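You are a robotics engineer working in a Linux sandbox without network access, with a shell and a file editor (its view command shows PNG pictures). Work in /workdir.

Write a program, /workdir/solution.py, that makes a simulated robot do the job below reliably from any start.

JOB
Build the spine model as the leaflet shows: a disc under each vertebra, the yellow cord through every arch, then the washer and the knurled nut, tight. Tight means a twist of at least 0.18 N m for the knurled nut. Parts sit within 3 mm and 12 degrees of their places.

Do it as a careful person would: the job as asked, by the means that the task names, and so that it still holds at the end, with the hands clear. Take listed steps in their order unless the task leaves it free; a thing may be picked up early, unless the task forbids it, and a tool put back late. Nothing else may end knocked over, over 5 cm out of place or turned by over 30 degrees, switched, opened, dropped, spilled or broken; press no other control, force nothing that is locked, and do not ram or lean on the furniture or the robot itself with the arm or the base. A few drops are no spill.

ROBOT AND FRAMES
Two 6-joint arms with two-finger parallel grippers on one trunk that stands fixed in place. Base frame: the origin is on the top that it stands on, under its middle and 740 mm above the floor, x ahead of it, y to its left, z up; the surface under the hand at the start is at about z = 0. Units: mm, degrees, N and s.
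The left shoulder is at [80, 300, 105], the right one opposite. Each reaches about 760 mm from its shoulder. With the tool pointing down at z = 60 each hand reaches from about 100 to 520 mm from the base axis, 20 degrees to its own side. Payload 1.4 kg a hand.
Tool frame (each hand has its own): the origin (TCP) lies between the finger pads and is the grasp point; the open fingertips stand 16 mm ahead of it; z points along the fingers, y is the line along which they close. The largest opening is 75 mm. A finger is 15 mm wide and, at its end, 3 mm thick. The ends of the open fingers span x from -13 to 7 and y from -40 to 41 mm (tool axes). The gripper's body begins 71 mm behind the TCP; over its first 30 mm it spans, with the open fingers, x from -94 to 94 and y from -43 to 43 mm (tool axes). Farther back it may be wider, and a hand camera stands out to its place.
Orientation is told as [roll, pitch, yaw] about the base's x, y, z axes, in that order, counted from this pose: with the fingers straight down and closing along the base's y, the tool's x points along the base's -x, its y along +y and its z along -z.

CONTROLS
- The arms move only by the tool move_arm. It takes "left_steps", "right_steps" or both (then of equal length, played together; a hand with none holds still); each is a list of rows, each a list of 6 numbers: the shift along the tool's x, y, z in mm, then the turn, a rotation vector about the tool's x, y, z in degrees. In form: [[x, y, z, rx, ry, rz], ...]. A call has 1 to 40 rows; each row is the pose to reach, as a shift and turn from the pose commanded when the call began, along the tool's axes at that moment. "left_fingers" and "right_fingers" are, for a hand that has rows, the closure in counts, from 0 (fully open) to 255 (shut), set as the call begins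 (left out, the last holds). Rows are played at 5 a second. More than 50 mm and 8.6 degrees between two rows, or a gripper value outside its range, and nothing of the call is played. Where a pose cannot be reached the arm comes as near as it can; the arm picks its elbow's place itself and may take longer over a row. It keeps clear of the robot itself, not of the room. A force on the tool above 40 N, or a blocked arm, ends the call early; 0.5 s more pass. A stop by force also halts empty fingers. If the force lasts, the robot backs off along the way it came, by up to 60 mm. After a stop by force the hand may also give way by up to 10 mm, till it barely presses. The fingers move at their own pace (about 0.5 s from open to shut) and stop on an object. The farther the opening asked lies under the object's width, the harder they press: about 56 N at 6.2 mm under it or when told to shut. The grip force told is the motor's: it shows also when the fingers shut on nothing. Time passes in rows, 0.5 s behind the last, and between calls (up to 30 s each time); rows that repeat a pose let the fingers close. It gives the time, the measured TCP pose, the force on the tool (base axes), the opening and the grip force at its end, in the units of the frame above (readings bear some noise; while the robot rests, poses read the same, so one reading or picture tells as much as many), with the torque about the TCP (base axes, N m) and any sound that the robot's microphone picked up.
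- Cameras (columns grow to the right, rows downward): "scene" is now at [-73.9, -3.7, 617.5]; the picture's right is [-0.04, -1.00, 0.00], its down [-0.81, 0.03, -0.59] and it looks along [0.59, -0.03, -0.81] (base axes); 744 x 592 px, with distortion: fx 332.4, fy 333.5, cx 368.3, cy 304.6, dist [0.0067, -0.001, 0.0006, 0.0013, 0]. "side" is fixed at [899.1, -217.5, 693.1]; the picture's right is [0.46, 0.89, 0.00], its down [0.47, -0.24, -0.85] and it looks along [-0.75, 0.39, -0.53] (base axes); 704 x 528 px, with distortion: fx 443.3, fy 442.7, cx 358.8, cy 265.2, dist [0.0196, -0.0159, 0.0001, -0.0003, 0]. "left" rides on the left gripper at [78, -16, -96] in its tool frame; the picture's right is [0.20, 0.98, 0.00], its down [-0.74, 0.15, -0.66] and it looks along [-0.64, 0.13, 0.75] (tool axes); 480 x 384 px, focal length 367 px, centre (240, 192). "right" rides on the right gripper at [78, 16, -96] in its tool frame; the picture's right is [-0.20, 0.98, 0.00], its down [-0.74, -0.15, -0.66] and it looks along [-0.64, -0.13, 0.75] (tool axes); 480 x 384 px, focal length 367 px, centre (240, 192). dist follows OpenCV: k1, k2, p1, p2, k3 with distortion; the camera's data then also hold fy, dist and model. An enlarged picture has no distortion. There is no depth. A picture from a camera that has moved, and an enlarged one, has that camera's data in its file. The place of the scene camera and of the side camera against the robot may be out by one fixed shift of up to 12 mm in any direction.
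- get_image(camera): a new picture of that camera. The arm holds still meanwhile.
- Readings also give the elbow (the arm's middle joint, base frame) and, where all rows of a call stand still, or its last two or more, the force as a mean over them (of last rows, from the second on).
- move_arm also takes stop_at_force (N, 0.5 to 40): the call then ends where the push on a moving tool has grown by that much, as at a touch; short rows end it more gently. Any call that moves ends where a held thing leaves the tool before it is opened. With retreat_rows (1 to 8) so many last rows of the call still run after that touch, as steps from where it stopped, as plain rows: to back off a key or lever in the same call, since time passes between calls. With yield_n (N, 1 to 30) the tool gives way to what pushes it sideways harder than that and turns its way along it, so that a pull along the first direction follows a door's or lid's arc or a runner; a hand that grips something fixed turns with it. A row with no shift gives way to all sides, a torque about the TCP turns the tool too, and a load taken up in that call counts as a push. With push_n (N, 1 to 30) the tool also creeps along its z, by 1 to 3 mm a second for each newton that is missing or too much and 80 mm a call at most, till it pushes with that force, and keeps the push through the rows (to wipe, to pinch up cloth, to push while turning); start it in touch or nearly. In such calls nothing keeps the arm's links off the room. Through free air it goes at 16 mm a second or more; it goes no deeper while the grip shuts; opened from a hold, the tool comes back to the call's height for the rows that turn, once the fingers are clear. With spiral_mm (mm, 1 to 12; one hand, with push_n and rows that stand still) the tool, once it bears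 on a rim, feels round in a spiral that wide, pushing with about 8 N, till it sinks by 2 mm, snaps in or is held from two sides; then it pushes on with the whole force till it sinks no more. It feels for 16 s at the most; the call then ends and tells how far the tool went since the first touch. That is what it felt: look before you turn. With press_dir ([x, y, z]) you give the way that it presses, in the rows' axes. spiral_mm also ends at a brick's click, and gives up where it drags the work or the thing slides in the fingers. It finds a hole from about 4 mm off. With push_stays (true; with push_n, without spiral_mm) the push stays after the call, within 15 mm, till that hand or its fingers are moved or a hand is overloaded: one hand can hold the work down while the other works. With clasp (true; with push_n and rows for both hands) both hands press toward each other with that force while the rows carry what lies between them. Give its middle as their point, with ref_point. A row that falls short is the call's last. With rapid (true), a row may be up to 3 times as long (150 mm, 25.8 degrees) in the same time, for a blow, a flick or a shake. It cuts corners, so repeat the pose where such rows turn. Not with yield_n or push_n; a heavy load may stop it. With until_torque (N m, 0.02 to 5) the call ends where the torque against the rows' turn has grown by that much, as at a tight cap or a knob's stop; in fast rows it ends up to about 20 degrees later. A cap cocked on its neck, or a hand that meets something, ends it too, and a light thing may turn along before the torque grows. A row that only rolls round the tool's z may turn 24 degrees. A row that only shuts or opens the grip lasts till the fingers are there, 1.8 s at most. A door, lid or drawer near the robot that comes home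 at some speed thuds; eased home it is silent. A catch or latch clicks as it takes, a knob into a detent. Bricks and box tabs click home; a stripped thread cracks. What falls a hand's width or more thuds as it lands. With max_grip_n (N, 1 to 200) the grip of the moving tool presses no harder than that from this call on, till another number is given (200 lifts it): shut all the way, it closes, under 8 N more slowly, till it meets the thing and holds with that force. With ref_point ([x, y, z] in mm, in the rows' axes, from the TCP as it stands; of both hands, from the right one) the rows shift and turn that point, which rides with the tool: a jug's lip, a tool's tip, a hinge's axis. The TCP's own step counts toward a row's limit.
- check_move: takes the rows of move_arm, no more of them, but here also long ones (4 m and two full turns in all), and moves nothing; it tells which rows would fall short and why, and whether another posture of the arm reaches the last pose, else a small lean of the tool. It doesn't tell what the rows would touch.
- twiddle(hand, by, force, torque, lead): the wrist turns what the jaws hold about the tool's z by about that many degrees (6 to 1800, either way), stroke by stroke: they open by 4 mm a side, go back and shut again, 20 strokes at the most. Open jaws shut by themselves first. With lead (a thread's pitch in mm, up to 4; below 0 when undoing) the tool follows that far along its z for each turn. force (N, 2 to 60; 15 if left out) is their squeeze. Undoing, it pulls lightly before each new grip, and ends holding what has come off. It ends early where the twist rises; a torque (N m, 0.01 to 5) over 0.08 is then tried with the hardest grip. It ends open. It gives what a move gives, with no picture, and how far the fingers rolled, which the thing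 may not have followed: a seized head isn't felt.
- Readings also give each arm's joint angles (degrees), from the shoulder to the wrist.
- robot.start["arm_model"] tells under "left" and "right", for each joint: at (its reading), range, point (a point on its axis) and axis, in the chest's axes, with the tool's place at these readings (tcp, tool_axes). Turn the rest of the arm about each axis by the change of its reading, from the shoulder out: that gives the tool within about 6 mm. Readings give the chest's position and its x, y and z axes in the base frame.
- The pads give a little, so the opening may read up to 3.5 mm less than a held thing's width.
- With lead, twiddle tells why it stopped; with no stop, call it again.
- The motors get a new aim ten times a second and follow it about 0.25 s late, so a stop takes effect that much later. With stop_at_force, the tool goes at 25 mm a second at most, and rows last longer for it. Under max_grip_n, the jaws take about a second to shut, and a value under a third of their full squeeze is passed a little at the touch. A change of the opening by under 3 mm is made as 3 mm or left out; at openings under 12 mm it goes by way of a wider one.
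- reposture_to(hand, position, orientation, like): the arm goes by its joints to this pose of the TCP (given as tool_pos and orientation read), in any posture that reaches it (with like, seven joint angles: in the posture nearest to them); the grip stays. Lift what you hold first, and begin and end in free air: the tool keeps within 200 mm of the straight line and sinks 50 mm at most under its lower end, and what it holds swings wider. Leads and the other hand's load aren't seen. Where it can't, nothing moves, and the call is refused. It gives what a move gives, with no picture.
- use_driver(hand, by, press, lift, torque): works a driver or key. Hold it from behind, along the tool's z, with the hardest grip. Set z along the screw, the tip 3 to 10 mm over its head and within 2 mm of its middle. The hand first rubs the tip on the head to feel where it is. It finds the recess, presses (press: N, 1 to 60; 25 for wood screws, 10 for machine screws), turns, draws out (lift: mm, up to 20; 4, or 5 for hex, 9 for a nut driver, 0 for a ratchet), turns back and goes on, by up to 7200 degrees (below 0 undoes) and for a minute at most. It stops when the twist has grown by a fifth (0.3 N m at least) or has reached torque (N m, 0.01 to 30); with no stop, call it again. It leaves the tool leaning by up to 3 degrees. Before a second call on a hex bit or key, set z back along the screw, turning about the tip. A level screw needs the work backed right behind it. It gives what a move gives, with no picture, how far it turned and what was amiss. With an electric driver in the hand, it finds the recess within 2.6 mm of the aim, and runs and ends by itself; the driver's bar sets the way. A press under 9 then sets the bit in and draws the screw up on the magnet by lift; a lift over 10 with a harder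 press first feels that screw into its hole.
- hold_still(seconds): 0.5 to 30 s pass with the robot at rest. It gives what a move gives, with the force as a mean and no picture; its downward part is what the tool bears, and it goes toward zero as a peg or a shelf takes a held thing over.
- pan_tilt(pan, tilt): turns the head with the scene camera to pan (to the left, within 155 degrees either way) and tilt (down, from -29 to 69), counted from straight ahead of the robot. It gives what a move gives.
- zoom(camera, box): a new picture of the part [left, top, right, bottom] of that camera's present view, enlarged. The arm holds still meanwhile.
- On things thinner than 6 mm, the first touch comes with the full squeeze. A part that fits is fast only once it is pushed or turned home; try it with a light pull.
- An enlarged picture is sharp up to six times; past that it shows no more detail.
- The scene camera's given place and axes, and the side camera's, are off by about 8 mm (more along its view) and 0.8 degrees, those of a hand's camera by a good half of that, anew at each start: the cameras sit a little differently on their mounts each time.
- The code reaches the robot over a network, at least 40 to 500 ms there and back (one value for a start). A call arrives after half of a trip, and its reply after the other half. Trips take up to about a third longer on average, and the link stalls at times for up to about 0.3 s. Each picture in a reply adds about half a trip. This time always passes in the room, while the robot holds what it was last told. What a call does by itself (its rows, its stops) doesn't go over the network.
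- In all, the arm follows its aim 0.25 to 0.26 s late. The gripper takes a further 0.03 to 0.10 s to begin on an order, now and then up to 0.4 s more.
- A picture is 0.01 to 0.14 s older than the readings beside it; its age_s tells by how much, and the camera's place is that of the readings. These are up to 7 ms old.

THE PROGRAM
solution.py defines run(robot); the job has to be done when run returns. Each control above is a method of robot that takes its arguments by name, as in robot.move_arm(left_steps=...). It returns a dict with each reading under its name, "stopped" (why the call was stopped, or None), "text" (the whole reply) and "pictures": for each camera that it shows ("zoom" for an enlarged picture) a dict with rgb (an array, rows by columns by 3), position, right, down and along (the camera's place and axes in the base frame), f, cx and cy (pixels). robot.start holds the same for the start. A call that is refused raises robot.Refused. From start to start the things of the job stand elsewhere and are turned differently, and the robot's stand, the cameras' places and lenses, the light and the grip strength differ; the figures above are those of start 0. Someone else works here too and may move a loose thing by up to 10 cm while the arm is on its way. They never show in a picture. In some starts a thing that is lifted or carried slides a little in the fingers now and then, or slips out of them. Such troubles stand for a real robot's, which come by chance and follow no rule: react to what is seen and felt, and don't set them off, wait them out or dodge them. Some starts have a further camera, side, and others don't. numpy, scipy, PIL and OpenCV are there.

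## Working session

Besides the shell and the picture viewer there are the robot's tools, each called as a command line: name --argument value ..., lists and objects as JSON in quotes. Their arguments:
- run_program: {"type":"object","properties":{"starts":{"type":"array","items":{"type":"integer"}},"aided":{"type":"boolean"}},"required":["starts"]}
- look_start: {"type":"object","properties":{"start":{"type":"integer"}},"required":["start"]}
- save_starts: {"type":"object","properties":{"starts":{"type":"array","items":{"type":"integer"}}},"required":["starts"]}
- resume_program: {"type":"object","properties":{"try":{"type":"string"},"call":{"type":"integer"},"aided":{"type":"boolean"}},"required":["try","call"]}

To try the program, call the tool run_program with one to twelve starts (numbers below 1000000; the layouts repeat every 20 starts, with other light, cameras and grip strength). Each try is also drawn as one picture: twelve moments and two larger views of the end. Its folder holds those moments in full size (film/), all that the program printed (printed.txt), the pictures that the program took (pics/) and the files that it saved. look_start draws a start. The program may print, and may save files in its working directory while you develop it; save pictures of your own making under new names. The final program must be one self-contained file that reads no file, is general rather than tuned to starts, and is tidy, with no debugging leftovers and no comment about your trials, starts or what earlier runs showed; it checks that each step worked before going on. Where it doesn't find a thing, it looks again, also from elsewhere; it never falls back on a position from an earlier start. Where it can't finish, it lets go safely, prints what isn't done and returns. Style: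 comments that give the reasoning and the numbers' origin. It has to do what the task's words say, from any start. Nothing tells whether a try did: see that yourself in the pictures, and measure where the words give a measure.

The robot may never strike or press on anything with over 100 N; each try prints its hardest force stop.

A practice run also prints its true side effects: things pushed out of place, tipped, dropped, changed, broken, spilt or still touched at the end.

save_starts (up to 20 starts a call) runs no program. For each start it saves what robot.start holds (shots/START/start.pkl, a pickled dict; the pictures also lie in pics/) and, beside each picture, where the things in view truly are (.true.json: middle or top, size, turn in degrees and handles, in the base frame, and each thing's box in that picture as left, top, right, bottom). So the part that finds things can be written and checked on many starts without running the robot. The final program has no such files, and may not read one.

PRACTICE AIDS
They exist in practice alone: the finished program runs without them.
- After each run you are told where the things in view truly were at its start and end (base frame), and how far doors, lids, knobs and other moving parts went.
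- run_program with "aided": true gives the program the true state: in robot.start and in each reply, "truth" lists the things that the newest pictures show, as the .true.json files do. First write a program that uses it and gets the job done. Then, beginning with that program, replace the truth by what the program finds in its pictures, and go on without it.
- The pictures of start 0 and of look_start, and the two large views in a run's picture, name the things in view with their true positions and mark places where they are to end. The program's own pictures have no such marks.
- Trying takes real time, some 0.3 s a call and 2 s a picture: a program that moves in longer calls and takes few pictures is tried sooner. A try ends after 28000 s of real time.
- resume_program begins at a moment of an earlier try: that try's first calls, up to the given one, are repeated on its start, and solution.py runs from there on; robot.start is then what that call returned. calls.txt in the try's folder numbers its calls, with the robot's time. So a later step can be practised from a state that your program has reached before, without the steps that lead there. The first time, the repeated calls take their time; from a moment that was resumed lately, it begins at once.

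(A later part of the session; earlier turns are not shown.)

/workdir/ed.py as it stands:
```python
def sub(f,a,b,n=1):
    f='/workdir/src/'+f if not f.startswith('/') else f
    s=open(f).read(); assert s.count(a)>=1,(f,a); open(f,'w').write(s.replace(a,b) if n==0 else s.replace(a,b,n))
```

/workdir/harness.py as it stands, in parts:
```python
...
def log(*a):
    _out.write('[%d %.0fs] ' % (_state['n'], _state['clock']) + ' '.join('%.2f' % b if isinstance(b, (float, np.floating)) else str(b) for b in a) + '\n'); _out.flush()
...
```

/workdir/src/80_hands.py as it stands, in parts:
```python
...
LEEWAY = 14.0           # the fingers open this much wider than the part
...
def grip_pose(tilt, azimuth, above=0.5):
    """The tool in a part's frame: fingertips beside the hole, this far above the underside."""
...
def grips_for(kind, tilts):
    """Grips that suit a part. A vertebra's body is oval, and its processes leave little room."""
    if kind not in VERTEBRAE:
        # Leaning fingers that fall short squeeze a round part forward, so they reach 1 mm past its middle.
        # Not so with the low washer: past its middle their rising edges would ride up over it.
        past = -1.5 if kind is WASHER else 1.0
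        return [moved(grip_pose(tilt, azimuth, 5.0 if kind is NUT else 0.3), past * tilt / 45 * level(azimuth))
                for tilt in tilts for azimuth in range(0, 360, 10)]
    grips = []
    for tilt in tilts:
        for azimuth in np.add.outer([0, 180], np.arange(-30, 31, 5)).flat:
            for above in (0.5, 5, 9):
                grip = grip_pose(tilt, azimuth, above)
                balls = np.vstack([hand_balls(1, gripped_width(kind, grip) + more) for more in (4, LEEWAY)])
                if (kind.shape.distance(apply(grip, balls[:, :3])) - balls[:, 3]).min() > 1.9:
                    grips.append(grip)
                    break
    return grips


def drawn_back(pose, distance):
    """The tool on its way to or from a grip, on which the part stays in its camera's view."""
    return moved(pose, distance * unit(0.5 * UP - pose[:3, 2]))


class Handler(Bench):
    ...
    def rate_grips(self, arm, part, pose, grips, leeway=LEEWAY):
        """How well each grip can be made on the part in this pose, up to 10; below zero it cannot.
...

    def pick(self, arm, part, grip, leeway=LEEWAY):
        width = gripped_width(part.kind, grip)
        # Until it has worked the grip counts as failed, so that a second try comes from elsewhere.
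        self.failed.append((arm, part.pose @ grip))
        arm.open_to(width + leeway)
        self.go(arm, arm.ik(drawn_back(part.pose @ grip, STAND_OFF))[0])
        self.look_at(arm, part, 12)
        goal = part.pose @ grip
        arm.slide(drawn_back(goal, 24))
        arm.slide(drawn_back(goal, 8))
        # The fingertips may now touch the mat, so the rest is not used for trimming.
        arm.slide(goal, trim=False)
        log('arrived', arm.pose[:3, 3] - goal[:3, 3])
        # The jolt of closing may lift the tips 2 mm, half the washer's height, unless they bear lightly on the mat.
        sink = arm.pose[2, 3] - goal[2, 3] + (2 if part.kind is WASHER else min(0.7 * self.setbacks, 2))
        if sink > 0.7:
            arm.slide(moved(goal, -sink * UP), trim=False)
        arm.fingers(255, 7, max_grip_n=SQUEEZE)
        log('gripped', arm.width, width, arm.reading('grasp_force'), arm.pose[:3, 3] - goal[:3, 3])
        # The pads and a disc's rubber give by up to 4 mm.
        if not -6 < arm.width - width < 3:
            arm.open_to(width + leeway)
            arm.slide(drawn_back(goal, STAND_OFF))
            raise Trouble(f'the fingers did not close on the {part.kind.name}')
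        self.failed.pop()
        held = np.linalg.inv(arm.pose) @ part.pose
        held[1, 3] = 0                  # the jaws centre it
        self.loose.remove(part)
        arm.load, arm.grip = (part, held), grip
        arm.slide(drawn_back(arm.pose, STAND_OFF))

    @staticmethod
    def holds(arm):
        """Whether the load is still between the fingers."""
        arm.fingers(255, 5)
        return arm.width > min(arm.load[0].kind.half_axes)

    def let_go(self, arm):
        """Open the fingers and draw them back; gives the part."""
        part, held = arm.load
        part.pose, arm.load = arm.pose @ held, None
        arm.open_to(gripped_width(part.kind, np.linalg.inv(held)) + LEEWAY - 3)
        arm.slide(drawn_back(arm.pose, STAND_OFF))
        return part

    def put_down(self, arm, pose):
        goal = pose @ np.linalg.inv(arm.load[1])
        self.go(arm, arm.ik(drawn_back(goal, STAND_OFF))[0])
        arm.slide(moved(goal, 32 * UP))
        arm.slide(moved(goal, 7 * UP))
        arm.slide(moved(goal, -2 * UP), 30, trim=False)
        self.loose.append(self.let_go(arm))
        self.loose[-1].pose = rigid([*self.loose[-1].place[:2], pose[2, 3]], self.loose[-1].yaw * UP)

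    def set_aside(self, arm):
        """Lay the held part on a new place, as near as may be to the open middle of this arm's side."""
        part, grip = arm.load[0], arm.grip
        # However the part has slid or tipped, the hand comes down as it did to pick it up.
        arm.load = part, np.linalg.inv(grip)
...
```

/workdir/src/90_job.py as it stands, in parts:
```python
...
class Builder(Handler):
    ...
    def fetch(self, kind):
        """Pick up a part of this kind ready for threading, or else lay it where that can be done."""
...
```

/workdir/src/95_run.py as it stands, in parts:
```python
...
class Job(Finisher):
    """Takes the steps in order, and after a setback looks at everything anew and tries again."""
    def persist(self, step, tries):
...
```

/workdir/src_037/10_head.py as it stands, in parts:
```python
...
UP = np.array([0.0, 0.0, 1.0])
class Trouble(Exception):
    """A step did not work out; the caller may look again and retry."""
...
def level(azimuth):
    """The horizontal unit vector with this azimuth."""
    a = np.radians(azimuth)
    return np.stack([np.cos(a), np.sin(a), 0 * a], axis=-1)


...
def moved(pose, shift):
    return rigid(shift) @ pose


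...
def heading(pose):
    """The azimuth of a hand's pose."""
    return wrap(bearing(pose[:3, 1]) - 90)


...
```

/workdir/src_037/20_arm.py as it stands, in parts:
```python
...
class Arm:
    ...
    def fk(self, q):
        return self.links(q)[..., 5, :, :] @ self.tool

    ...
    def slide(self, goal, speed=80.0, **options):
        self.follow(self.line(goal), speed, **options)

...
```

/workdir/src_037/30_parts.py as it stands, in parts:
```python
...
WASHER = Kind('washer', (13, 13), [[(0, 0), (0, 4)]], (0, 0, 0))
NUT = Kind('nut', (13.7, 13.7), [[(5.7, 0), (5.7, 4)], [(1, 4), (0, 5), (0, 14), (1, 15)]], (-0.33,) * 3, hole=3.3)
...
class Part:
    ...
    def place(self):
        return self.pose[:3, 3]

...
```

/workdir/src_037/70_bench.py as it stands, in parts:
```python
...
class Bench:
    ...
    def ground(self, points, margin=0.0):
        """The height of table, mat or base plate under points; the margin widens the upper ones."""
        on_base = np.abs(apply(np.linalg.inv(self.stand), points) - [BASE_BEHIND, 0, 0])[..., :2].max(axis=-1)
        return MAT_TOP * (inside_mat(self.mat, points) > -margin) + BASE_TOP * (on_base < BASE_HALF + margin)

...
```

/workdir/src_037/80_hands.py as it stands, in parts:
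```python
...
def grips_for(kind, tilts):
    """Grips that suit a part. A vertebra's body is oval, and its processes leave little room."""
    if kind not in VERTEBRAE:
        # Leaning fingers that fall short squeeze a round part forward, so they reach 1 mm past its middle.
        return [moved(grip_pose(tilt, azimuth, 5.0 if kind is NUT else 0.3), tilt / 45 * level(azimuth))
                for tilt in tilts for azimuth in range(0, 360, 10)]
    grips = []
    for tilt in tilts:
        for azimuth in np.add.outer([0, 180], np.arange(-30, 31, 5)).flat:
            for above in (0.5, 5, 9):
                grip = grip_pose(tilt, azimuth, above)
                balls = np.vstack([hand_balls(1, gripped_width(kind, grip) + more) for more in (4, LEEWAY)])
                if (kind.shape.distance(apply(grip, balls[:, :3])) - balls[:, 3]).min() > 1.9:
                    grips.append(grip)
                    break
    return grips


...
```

```bash
cd /workdir && cat src/20_arm.py && sed -n 1,200p src/30_parts.py
```

```text
# -------------------------------------------------------------------- arms

JOINTS = [0, 1, 3, 4, 5, 6]     # the third of the seven listed joints is a dummy
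# Friction leaves a motor this far behind its aim, and a link is a further PLAY behind
# its motor (degrees; measured by reversing each joint and watching with the hand camera).
LAG = np.array([0.2, 0.4, 0.4, 0.7, 0.5, 0.4])
PLAY = np.array([0.15, 0.0, 0.0, 0.05, 0.13, 0.1])
# N m for each radian that a motor is kept from its aim (from the force read while pressing).
STIFFNESS = np.array([80.0, 80.0, 80.0, 10.0, 10.0, 10.0])


class Link:
    """The connection to the robot; it keeps the newest readings."""

    def __init__(self, robot):
        self.robot = robot
        self.reply = robot.start

    def call(self, control, **arguments):
        try:
            reply = getattr(self.robot, control)(**arguments)
        except self.robot.Refused as refusal:
            raise Trouble(f'{control} was refused: {refusal}') from None
        self.reply = {**self.reply, 'stopped': None, **reply}
        return reply


class Arm:
    """Kinematics and motion of one arm, in true joint angles.

    The true angles differ from the read ones by an offset that the calibration finds.
    Commands lead the wanted angles by the friction lag, so the soft arm keeps to its path.
    """

    def __init__(self, link, name):
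        self.link, self.name = link, name
        self.side = 1 if name == 'left' else -1
        start = link.robot.start
        model = start['arm_model'][name]
        chest = rigid(start['chest position'])
        chest[:3, :3] = np.transpose(start['chest axes'])
        self.home = np.array(model['at'])[JOINTS]
        self.range = np.array(model['range'])[JOINTS]
        self.points = apply(chest, np.array(model['point'])[JOINTS])
        self.axes = unit(np.array(model['axis'])[JOINTS] @ chest[:3, :3].T)
        tool = rigid(model['tcp'])
        tool[:3, :3] = Rotation.from_matrix(np.transpose(model['tool_axes'])).as_matrix()
        self.tool = chest @ tool
        self.twists = np.zeros((6, 4, 4))
        self.twists[:, :3, :3] = np.cross(np.eye(3), self.axes[:, None])
        self.twists[:, :3, 3] = np.cross(self.points, self.axes)
        self.offset = np.zeros(6)       # true minus read angles
        self.bias = np.zeros(6)         # middle of the friction band
        self.lag = LAG.copy()           # half its width
        self.doubt = np.tile(np.diag([0.4, 0.2]) ** 2, (6, 1, 1))       # covariance of these two
        self.lean = np.zeros(6)         # where in that band each command stands, -1 to 1
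        self.slack = np.zeros(6)        # how far each link trails its motor
        self.load = None                # the held part and its pose in the tool frame
        self.grip = None                # the tool's pose in that part's frame as it was planned
        self.read = self.motor_angles()
        self.command, self.aim = None, self.q

    def links(self, q):
        """How each link has moved from the model's posture; q may hold many postures."""
        turn = np.radians(q - self.home)[..., None, None]
        out = np.eye(4) + np.sin(turn) * self.twists + (1 - np.cos(turn)) * (self.twists @ self.twists)
        for j in range(1, 6):
            out[..., j, :, :] = out[..., j - 1, :, :] @ out[..., j, :, :]
        return out

    def fk(self, q):
        return self.links(q)[..., 5, :, :] @ self.tool

    def rates(self, links):
        """The TCP's shift and the tool's turn for a radian of each joint."""
        axes = np.einsum('njab,jb->nja', links[..., :3, :3], self.axes)
        points = np.einsum('njab,jb->nja', links[..., :3, :3], self.points) + links[..., :3, 3]
        return np.cross(axes, (links[:, 5] @ self.tool)[:, None, :3, 3] - points), axes

    def toward(self, q, goal, damping):
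        """A damped least-squares step from postures toward poses, and by how much they miss these."""
        links = self.links(q)
        now = links[:, 5] @ self.tool
        # A radian counts like 200 mm, about the length of the hand.
        miss = np.c_[goal[:, :3, 3] - now[:, :3, 3], 200 * np.radians(turn_of(goal @ np.linalg.inv(now)))]
        shifts, axes = self.rates(links)
        rates = np.concatenate([shifts, 200 * axes], axis=2)
        step = np.linalg.solve(rates @ rates.transpose(0, 2, 1) + damping ** 2 * np.eye(6), rates @ miss[..., None])
        return np.degrees(step[..., 0]), miss

    def ik(self, poses, seed=None):
        """Postures for the poses, and how many degrees each stays inside the joint ranges."""
        goal = np.reshape(poses, (-1, 4, 4))
        q = np.tile(self.home if seed is None else seed, (len(goal), 1))
        if seed is None:
            away = (goal[:, :3, 3] - 150 * goal[:, :3, 2] - self.points[0]).T
            q[:, 0] = bearing(away) * np.sign(self.axes[0, 2])
            q[:, 5] = wrap(bearing(away) - bearing(goal[:, :3, 1].T) + 90) * np.sign(-self.axes[5, 2])
        for _ in range(40):
            step, miss = self.toward(q, goal, 5)
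            if np.abs(miss).max() < 0.005:
                break
            q += step * np.minimum(1, 20 / (np.abs(step).max(axis=1, keepdims=True) + 1e-9))
        room = np.where(np.abs(miss).max(axis=1) < 0.3, self.room(q), -99.0)
        return (q, room) if np.ndim(poses) == 3 else (q[0], room[0])

    def room(self, q):
        """Degrees left to the nearest joint limit, for the true and for the read angles."""
        low = self.range[:, 0] + np.maximum(self.offset, 0)
        high = self.range[:, 1] + np.minimum(self.offset, 0)
        return np.minimum(q - low, high - q).min(axis=-1)

    def reading(self, what):
        return self.link.reply[f'{self.name}_{what}']

    def motor_angles(self):
        """The joints' readings (good to 1 mrad), bettered by that of the tool's pose (good to 0.1 mm)."""
        angles = np.array(self.reading('joint angles'))[JOINTS]
        pose = tool_pose(self.reading('tool_pos'), self.reading('orientation'))
        return angles + self.toward(angles[None], pose[None], 100)[0][0]

    @property
    def q(self):
        return self.read - self.slack + self.offset

    @property
    def pose(self):
        return self.fk(self.q)

    @property
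    def width(self):
        return self.reading('width')

    def update(self):
        read = self.motor_angles()
        self.slack = np.clip(self.slack + read - self.read, -PLAY, PLAY)
        self.read = read

    def resync(self):
        """Make the commanded pose known again, which a cut-short call leaves open."""
        self.update()
        here = self.fk(self.read)
        angles = Rotation.from_matrix(here[:3, :3] * [-1, 1, -1]).as_euler('xyz', degrees=True)
        self.command = self.read.copy()
        try:
            self.link.call('reposture_to', hand=self.name, position=here[:3, 3].tolist(),
                           orientation=angles.tolist(), like=np.insert(self.read, 2, 0).tolist())
        except Trouble:
            # Refused close to the other arm; then the command is still about one lag ahead.
            self.command += self.bias + self.lean * self.lag
        self.update()
        self.lean = np.clip((self.command - self.read - self.bias) / self.lag, -1, 1)
        self.aim = self.q

    def play(self, path, trim=True, **options):
        """Run through the postures, a row each.

        With trim, what is left of the error corrects later commands; it must be off
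        whenever the hand may bear on something, or the push would keep growing.
        """
        if self.command is None:
            self.resync()
        commands, before = [], self.q
        for q in path:
            # A joint that turns back by 0.1 degree has its command cross the whole band.
            self.lean = np.clip(self.lean + (q - self.aim) / 0.05, -1, 1)
            self.aim = q
            commands.append(q - self.offset + self.bias + self.lean * (self.lag + PLAY))
        rows, last = [], self.command
        for command in commands:
            step = np.linalg.inv(self.fk(last)) @ self.fk(command)
            parts = int(max(np.linalg.norm(step[:3, 3]) / 48, np.linalg.norm(turn_of(step)) / 8.2)) + 1
            rows.extend(np.linspace(last, command, parts + 1)[1:])
            last = command
        # A row's turn is told from the call's start, so a call must stay well under 180 degrees.
        while rows:
            steps = np.linalg.inv(self.fk(self.command)) @ self.fk(np.array(rows[:40]))
            turns = turn_of(steps)
            count = np.argmax(np.r_[np.linalg.norm(turns, axis=1) > 150, True])
            steps = np.c_[steps[:, :3, 3], turns][:count]
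            reply = self.link.call('move_arm', **{self.name + '_steps': steps.tolist()}, **options)
            self.command, rows = rows[count - 1], rows[count:]
            self.update()
            why = reply['stopped'] or next((key for key in reply if 'out of reach' in key), None)
            if why:
                self.resync()
                raise Trouble(f'the {self.name} arm stopped: {why}')
        # Bias and lag drift with the posture, by about 0.2 and 0.06 degree over 40 degrees.
        self.doubt += np.diag([0.2, 0.06]) ** 2 * (np.abs(self.q - before).max() + 1) / 40
        if trim:
            self.trim()

    def trim(self):
        """Share the error left on each joint between its bias and its lag (a Kalman step)."""
        weights = np.c_[np.ones(6), self.lean] * (np.abs(self.lean) > 0.99)[:, None]
        spread = np.einsum('jab,jb->ja', self.doubt, weights)
        gain = spread / ((spread * weights).sum(axis=1, keepdims=True) + 0.03 ** 2)
        log('trim', self.name, self.q, self.lean, self.command - self.read, self.aim - self.q)
        change = gain * (self.aim - self.q)[:, None]
        # One odd reading must not spoil a lag; with the elbow nearly straight they are all odd.
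        lag = np.clip(self.lag + np.clip(change[:, 1], -0.12, 0.12) * (self.q[2] > 50), 0.03, 1.4)
        self.bias = np.clip(self.bias + (change * weights).sum(axis=1) - self.lean * (lag - self.lag), -2.5, 2.5)
        self.lag = lag
        self.doubt -= gain[:, :, None] * spread[:, None, :]
        self.aim = self.q

    def follow(self, postures, speed=150.0, **options):
        """Go through the postures at about this many mm/s, easing in and out."""
        way = np.vstack([self.aim, postures])
        poses = self.fk(way)
        steps = np.linalg.inv(poses[:-1]) @ poses[1:]
        # A degree of the hand or of a joint takes as long as 5 or 3.5 mm of travel.
        length = np.max([np.linalg.norm(steps[:, :3, 3], axis=1), 5 * np.linalg.norm(turn_of(steps), axis=1),
                         3.5 * np.abs(np.diff(way, axis=0)).max(axis=1)], axis=0)
        along = np.r_[0, np.cumsum(length + 1e-6)]
        count = int(along[-1] / (0.2 * speed)) + 1
        pace = np.convolve(np.ones(count), [1, 1, 1] if along[-1] > 10 else [1])
        at = along[-1] * np.cumsum(pace) / pace.sum()
        self.play(np.array([np.interp(at, along, joint) for joint in way.T]).T, **options)

    def line(self, goal):
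        """Postures along the straight way to a pose."""
        postures, room = self.ik(between(self.fk(self.aim), goal, 9)[1:], self.aim)
        if room.min() < 0.5:
            raise Trouble(f'the {self.name} arm cannot reach along its way')
        return postures

    def slide(self, goal, speed=80.0, **options):
        self.follow(self.line(goal), speed, **options)

    def pressing(self, postures, force):
        """The aims that bear straight down on what the tool meets in these postures; the joints act as springs."""
        levers = self.rates(self.links(postures))[0][..., 2] / 1000
        return postures - np.degrees(force * levers / STIFFNESS)

    def fingers(self, counts, rows=3, **options):
        """Work the fingers while the arm holds its command."""
        if self.command is None:
            self.resync()
        self.link.call('move_arm', **{self.name + '_steps': [[0] * 6] * rows,
                                      self.name + '_fingers': int(counts)}, **options)
        self.update()

    def open_to(self, width):
        self.fingers(counts_for(width))


def counts_for(width):
    """The crank makes the opening a curved function of the counts (read off the gripper)."""
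    return int(np.interp(width, [0, 22, 37, 41, 51, 75], [255, 180, 130, 115, 80, 0]))


# ------------------------------------------------------------------ shapes

# Sizes were measured in enlarged pictures. A part's origin is the bottom of its hole;
# a vertebra's x axis points to its arch. The stand's origin is under the rod, on the
# mat, and its x axis points to the cord.
MAT_TOP, MAT_HALF = 10.0, np.array([150.0, 270.0])
ROD_RADIUS, ROD_TOP, SEAT = 3.0, 238.0, 62.0
THREAD_RADIUS, THREAD_START, PITCH = 2.7, 220.0, 1.0
NUT_RESTS = ROD_TOP - 11        # the nut slides this far down before its thread takes
CORD_RADIUS, CORD_TOP, CORD_BEHIND = 5.0, 216.0, 30.5
CORD_TIP = np.array([CORD_BEHIND, 0, CORD_TOP])
BASE_HALF, BASE_TOP, BASE_BEHIND = 65.0, 12.0, 12.5


class Shape:
    """Upright elliptic drums (half axes, bottom, top), rods (ends, radius) and boxes."""

    def __init__(self, drums=(), rods=(), boxes=()):
        self.drums, self.boxes = drums, [np.array(box, float) for box in boxes]
        self.starts, self.ends, self.radii = (np.array([rod[k] for rod in rods], float) for k in range(3))
        corners = [[s * a, s * b, z] for a, b, *heights in drums for z in heights for s in (-1, 1)]
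        corners += [end + s * r for *ends, r in zip(self.starts, self.ends, self.radii)
                    for end in ends for s in (-1, 1)]
        corners += [corner for box in self.boxes for corner in box]
        self.low, self.high = np.min(corners, axis=0), np.max(corners, axis=0)

    def distance(self, p):
        """Distance of points from the surface, below zero inside."""
        found = []
        for a, b, bottom, top in self.drums:
            radial = np.hypot(p[:, 0], p[:, 1]) * (1 - 1 / (np.hypot(p[:, 0] / a, p[:, 1] / b) + 1e-9))
            found.append(beyond(np.c_[radial, np.maximum(bottom - p[:, 2], p[:, 2] - top)]))
        for low, high in self.boxes:
            found.append(beyond(np.maximum(low - p, p - high)))
        if len(self.radii):
            along = self.ends - self.starts
            apart = p[:, None] - self.starts
            share = np.clip((apart * along).sum(axis=2) / ((along ** 2).sum(axis=1) + 1e-9), 0, 1)
            found.append((np.linalg.norm(apart - share[..., None] * along, axis=2) - self.radii).min(axis=1))
        return np.min(found, axis=0)

    @cached_property
    def balls(self):
        """Balls (centre, radius) that stand for the shape where it is carried or hides something."""
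        ring = level(np.arange(0, 360, 22.5))
        out = [[*spot, r] for start, end, r in zip(self.starts, self.ends, self.radii)
               for spot in np.linspace(start, end, int(np.linalg.norm(end - start) / (1.5 * r)) + 2)]
        for a, b, bottom, top in self.drums:
            r = min(a, (top - bottom) / 2)
            out += [[*(spot * [a - 2, b - 2, 0] + z * UP), 2] for z in (bottom + 2, top - 2) for spot in ring]
            out += [[*(spot * [a - r, b - r, 0] + (top - r) * UP), r] for spot in ring[::2]]
        return np.array(out)


def beyond(gaps):
    return np.linalg.norm(np.maximum(gaps, 0), axis=-1) + np.minimum(gaps.max(axis=-1), 0)


class Kind:
    """A sort of part. Its body is made of convex pieces, each a list of rings (inset, z)."""

    def __init__(self, name, half_axes, pieces, tone, rods=(), hole=3.75, hue=None):
        self.name, self.half_axes, self.pieces = name, np.array(half_axes), pieces
        self.tone, self.hole, self.hue = np.array(tone, np.float32), hole, hue
        self.radius, self.height = half_axes[1], pieces[-1][-1][1]
        self.shape = Shape([(*(self.half_axes - min(rings)[0]), rings[0][1], rings[-1][1]) for rings in pieces], rods)


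def hue_tone(hue):
    """Weights of the log colour channels under which this hue stands out."""
    return 0.8 * np.cos(np.radians(2 * hue - np.array([0, 120, 240])))


def vertebra(colour, half_width, wing, hue):
    rods = [((44, 0, 10), (67, 0, 7), 3.3), ((44, 0, 10), (67, 0, 13), 3.3)]
    for s in (-1, 1):
        joint = (28, 15.7 * s, 14)
        rods += [((12, 14 * s, 14), joint, 3.5), (joint, (44, 0, 10), 5), (joint, (34, wing * s, 16), 3.5),
                 (joint, (39.6, 15.8 * s, 24), 3.9), ((44, 4 * s, 10), (44, 9 * s, 7), 3.5)]
    body = [[(1, 0), (0, 1.5), (2.5, 11.5)], [(2.5, 11.5), (0, 21.5), (1, 23)]]
    return Kind(colour + ' vertebra', (18.3, half_width), body, hue_tone(hue), rods, hue=hue)


DISC = Kind('disc', (20.5, 20.5), [[(1.5, 0), (0.4, 2), (0, 4), (0.4, 6), (1.5, 8)]], (0.6, 0.2, 0.2))
WASHER = Kind('washer', (13, 13), [[(0, 0), (0, 4)]], (0, 0, 0))
NUT = Kind('nut', (13.7, 13.7), [[(5.7, 0), (5.7, 4)], [(1, 4), (0, 5), (0, 14), (1, 15)]], (-0.33,) * 3, hole=3.3)
# From the bottom up, as the leaflet numbers them; the hue is OpenCV's, 0 to 180.
VERTEBRAE = [vertebra('purple', 24.5, 36.3, 138), vertebra('blue', 24.0, 38.3, 109),
             vertebra('green', 23.4, 41.1, 68), vertebra('orange', 22.6, 37.4, 11),
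             vertebra('red', 21.7, 32.3, 0)]
ORDER = [kind for bone in VERTEBRAE for kind in (DISC, bone)] + [WASHER, NUT]

ROD = Shape(rods=[((0, 0, SEAT), (0, 0, ROD_TOP - 1), ROD_RADIUS)])
CORD = Shape(rods=[((CORD_BEHIND, 0, SEAT - 15), (CORD_BEHIND, 0, CORD_TOP - CORD_RADIUS), CORD_RADIUS)])
PEDESTAL = Shape(drums=[(24, 28, 0, SEAT)], rods=[((8, -33, 43), (8, 33, 43), 13)],
                 boxes=[[(BASE_BEHIND - BASE_HALF, -BASE_HALF, 0), (BASE_BEHIND + BASE_HALF, BASE_HALF, BASE_TOP)]])

# What stands round the job. The leaflet (A3, on two fins) and the equipment have their origins at
# the foot of the side that faces the mat; the cloth is in the mat's frame, the post in the robot's.
LEAFLET_LEAN = 30.0
LEAFLET = Shape(boxes=[[(-2, -210, 0), (6, 210, 305)], [(0, -160, 0), (130, 160, 230)]])
EQUIPMENT = Shape(boxes=[[(-170, -400, -10), (420, -5, 100)]])
CLOTH = Shape(rods=[((175, 380, -10), (225, 380, -10), 75), ((160, 430, -10), (240, 430, -10), 85)])
POST = Shape(rods=[((0, 0, 0), (0, 0, 50), 55), ((0, 0, 50), (-60, 0, 600), 40)])


class Part:
    def __init__(self, kind, pose):
        self.kind, self.pose = kind, pose

    @property
    def place(self):
        return self.pose[:3, 3]

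    @property
    def top(self):
        return apply(self.pose, self.kind.height * UP)

    def with_top(self, top):
        return Part(self.kind, moved(self.pose, top - self.top))

    @property
    def yaw(self):
        return bearing(self.pose[:3, 0])

    @property
    def slope(self):
        return np.degrees(np.arccos(min(1, self.pose[2, 2])))
```

```bash
cd /workdir && cat > /tmp/e.py <<'E'
from ed import sub
sub('80_hands.py','''        # Not so with the low washer: past its middle their rising edges would ride up over it.
        past = -1.5 if kind is WASHER else 1.0
        return [moved(grip_pose(tilt, azimuth, 5.0 if kind is NUT else 0.3), past * tilt / 45 * level(azimuth))
''','''        return [moved(grip_pose(tilt, azimuth, 5.0 if kind is NUT else 0.3), tilt / 45 * level(azimuth))
''')
sub('80_hands.py','''    def pick(self, arm, part, grip, leeway=LEEWAY):
''','''    @staticmethod
    def reach_down(arm, goal, deeper):
        """Bring the open fingers round a lying part, aiming this much deeper to make them bear on the ground."""
        arm.slide(drawn_back(goal, 24))
        arm.slide(drawn_back(goal, 8))
        # The fingertips may now touch the mat, so the rest is not used for trimming.
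        arm.slide(goal, trim=False)
        log('arrived', arm.pose[:3, 3] - goal[:3, 3])
        sink = arm.pose[2, 3] - goal[2, 3] + deeper
        if sink > 0.7:
            arm.slide(moved(goal, -sink * UP), trim=False)
        # As the soft wrist gives way, leaning fingers skid forward on the ground; they are drawn back again.
        for _ in range(2):
            skid = (arm.pose - goal)[:3, 3] @ level(heading(goal))
            log('skid', skid, (arm.pose - goal)[2, 3])
            if deeper and abs(skid) > 1.2:
                arm.slide(moved(arm.fk(arm.aim), -0.8 * skid * level(heading(goal))), trim=False)

    def pick(self, arm, part, grip, leeway=LEEWAY):
''')
sub('80_hands.py','''        arm.slide(drawn_back(goal, 24))
        arm.slide(drawn_back(goal, 8))
        # The fingertips may now touch the mat, so the rest is not used for trimming.
        arm.slide(goal, trim=False)
        log('arrived', arm.pose[:3, 3] - goal[:3, 3])
        # The jolt of closing may lift the tips 2 mm, half the washer's height, unless they bear lightly on the mat.
        sink = arm.pose[2, 3] - goal[2, 3] + (2 if part.kind is WASHER else min(0.7 * self.setbacks, 2))
        if sink > 0.7:
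            arm.slide(moved(goal, -sink * UP), trim=False)
''','''        # The washer is so low that only fingertips which touch the ground hold it.
        self.reach_down(arm, goal, 2 if part.kind is WASHER else min(0.7 * self.setbacks, 2))
        log('before', (arm.pose - goal)[:3, 3] @ level(heading(goal)), (arm.pose - goal)[:3, 3] @ goal[:3, 1], (arm.pose - goal)[2, 3], part.place)
''')
E
python3 - < /tmp/e.py
cat > x_wash3.py <<'E'
MINUTES = 45
def _get(self, kind):
    for _ in range(4):
        for arm in self.arms:
            if arm.load and arm.load[0] is self.next_up: return arm
            if arm.load: self.set_aside(arm)
        self.fetch(kind)
    raise Trouble('not within reach')
def _build(self):
    kind = WASHER
    home = [p for p in self.loose if p.kind is WASHER]
    home = home[0].place.copy() if home else None
    def once():
        self.failed.clear()
        arm = _get(self, kind)
        part, grip = arm.load[0], arm.grip
        arm.slide(moved(arm.pose, 15 * UP)); log('CARRIED', arm.width)
        arm.load = part, np.linalg.inv(grip)
        pose = moved(part.pose, home - part.place) if home is not None else part.pose
        self.put_down(arm, pose if self.rate_grips(arm, part, pose, [grip])[0] > 0 else part.pose)
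    for count in range(12):
        try: self.persist(once, 3)
        except Trouble as t: log('LOST', t); break
Job.build = _build
E
python3 build.py dev x_wash3.py; grep -v -E ' cal |found|checkpoint|trim' runs/037_start118/out.txt | sed -n '/392 774s/,/430 /p' | head -30 | cut -c1-180
```

```text
2310 lines
[392 774s] seated washer 0.57 [-0.69  0.85 -0.84] [ 0.    0.   -0.32]
[392 774s] fetch nut left 0.98 [485.83  44.59   9.89] az -80.00 above 21.26
[395 780s] TROUBLE the nut is not where it was
[403 791s] base 0.73 [-0.1   0.11 -0.  ] 0.00
[403 791s] fetch nut left 0.79 [484.81  44.28  10.  ] az -100.00 above 21.26
[407 805s] TROUBLE the nut is not where it was
[416 813s] base 0.73 [-0.09  0.12 -0.  ] 0.00
[416 813s] fetch nut right -0.63 [484.83  44.27  10.  ] az 50.00 above 21.26
[419 826s] look nut 0.82 [486.27  46.18   9.52] [ 1.44  1.91 -0.48] -0.51 0.00
[422 831s] arrived [ 0.19 -0.18  0.09]
[423 834s] gripped 26.80 27.40 25.80 [2.41 1.64 1.6 ]
[429 848s] seen left 0.72 [-1.02  3.14  1.17] [-0.  0. -0.]
[431 851s] seen left 0.55 [-2.42  2.35  0.59] [-0.  0. -0.]
[432 851s] seen right 0.62 [ 0.28 -0.03  0.46] [-0.  0. -0.]
[432 851s] beside [-2.42  0.29  0.  ] [ 0.72 -1.12 -0.  ] 7.64
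[434 853s] seen left 0.58 [-2.85  1.35  0.18] [-0. -0. -0.]
[435 853s] seen right 0.58 [ 1.02 -0.81 -0.24] [-0. -0. -0.]
[435 853s] beside [ 0.82 -1.72  0.  ] [ 0.09 -0.07 -0.  ] 7.25
[436 857s] lower 229.00 [ 1.76 -0.62  6.63] [-0.3, 0.1, 0.3]
[437 864s] lower 229.00 [2.27 0.46 1.28] [-0.3, 0.3, 0.3]
[438 865s] lower 227.00 [ 1.8  -0.16  0.25] [0.7, 2.3, 1.5]
[442 870s] seated nut 0.78 [-0.29 -0.21  0.15] [ 0.    0.   -1.79]
[452 893s] steady right [318.49  13.16  37.91] [ 0.31  0.68 -0.67] [ 0.82 -0.62  0.15] 0.85 [-0.8, -1.9, 13.3]
[456 898s] swing left [25.03] [-102.97]
[461 908s] nut -102.97 0.59 [-1.13  2.04 -0.84] [348.47  67.79 236.16]
[463 912s] nut -38.97 0.77 [-1.31  0.46  0.34] [348.29  66.21 237.34]
[465 916s] nut 25.03 0.75 [-2.27  0.7   0.09] [347.33  66.44 237.09]
[468 926s] stroke 2160.00 128.19 25.50 0.00
[472 942s] stroke 2031.81 128.02 25.80 0.00
[476 956s] stroke 1903.79 128.15 25.80 0.00
```

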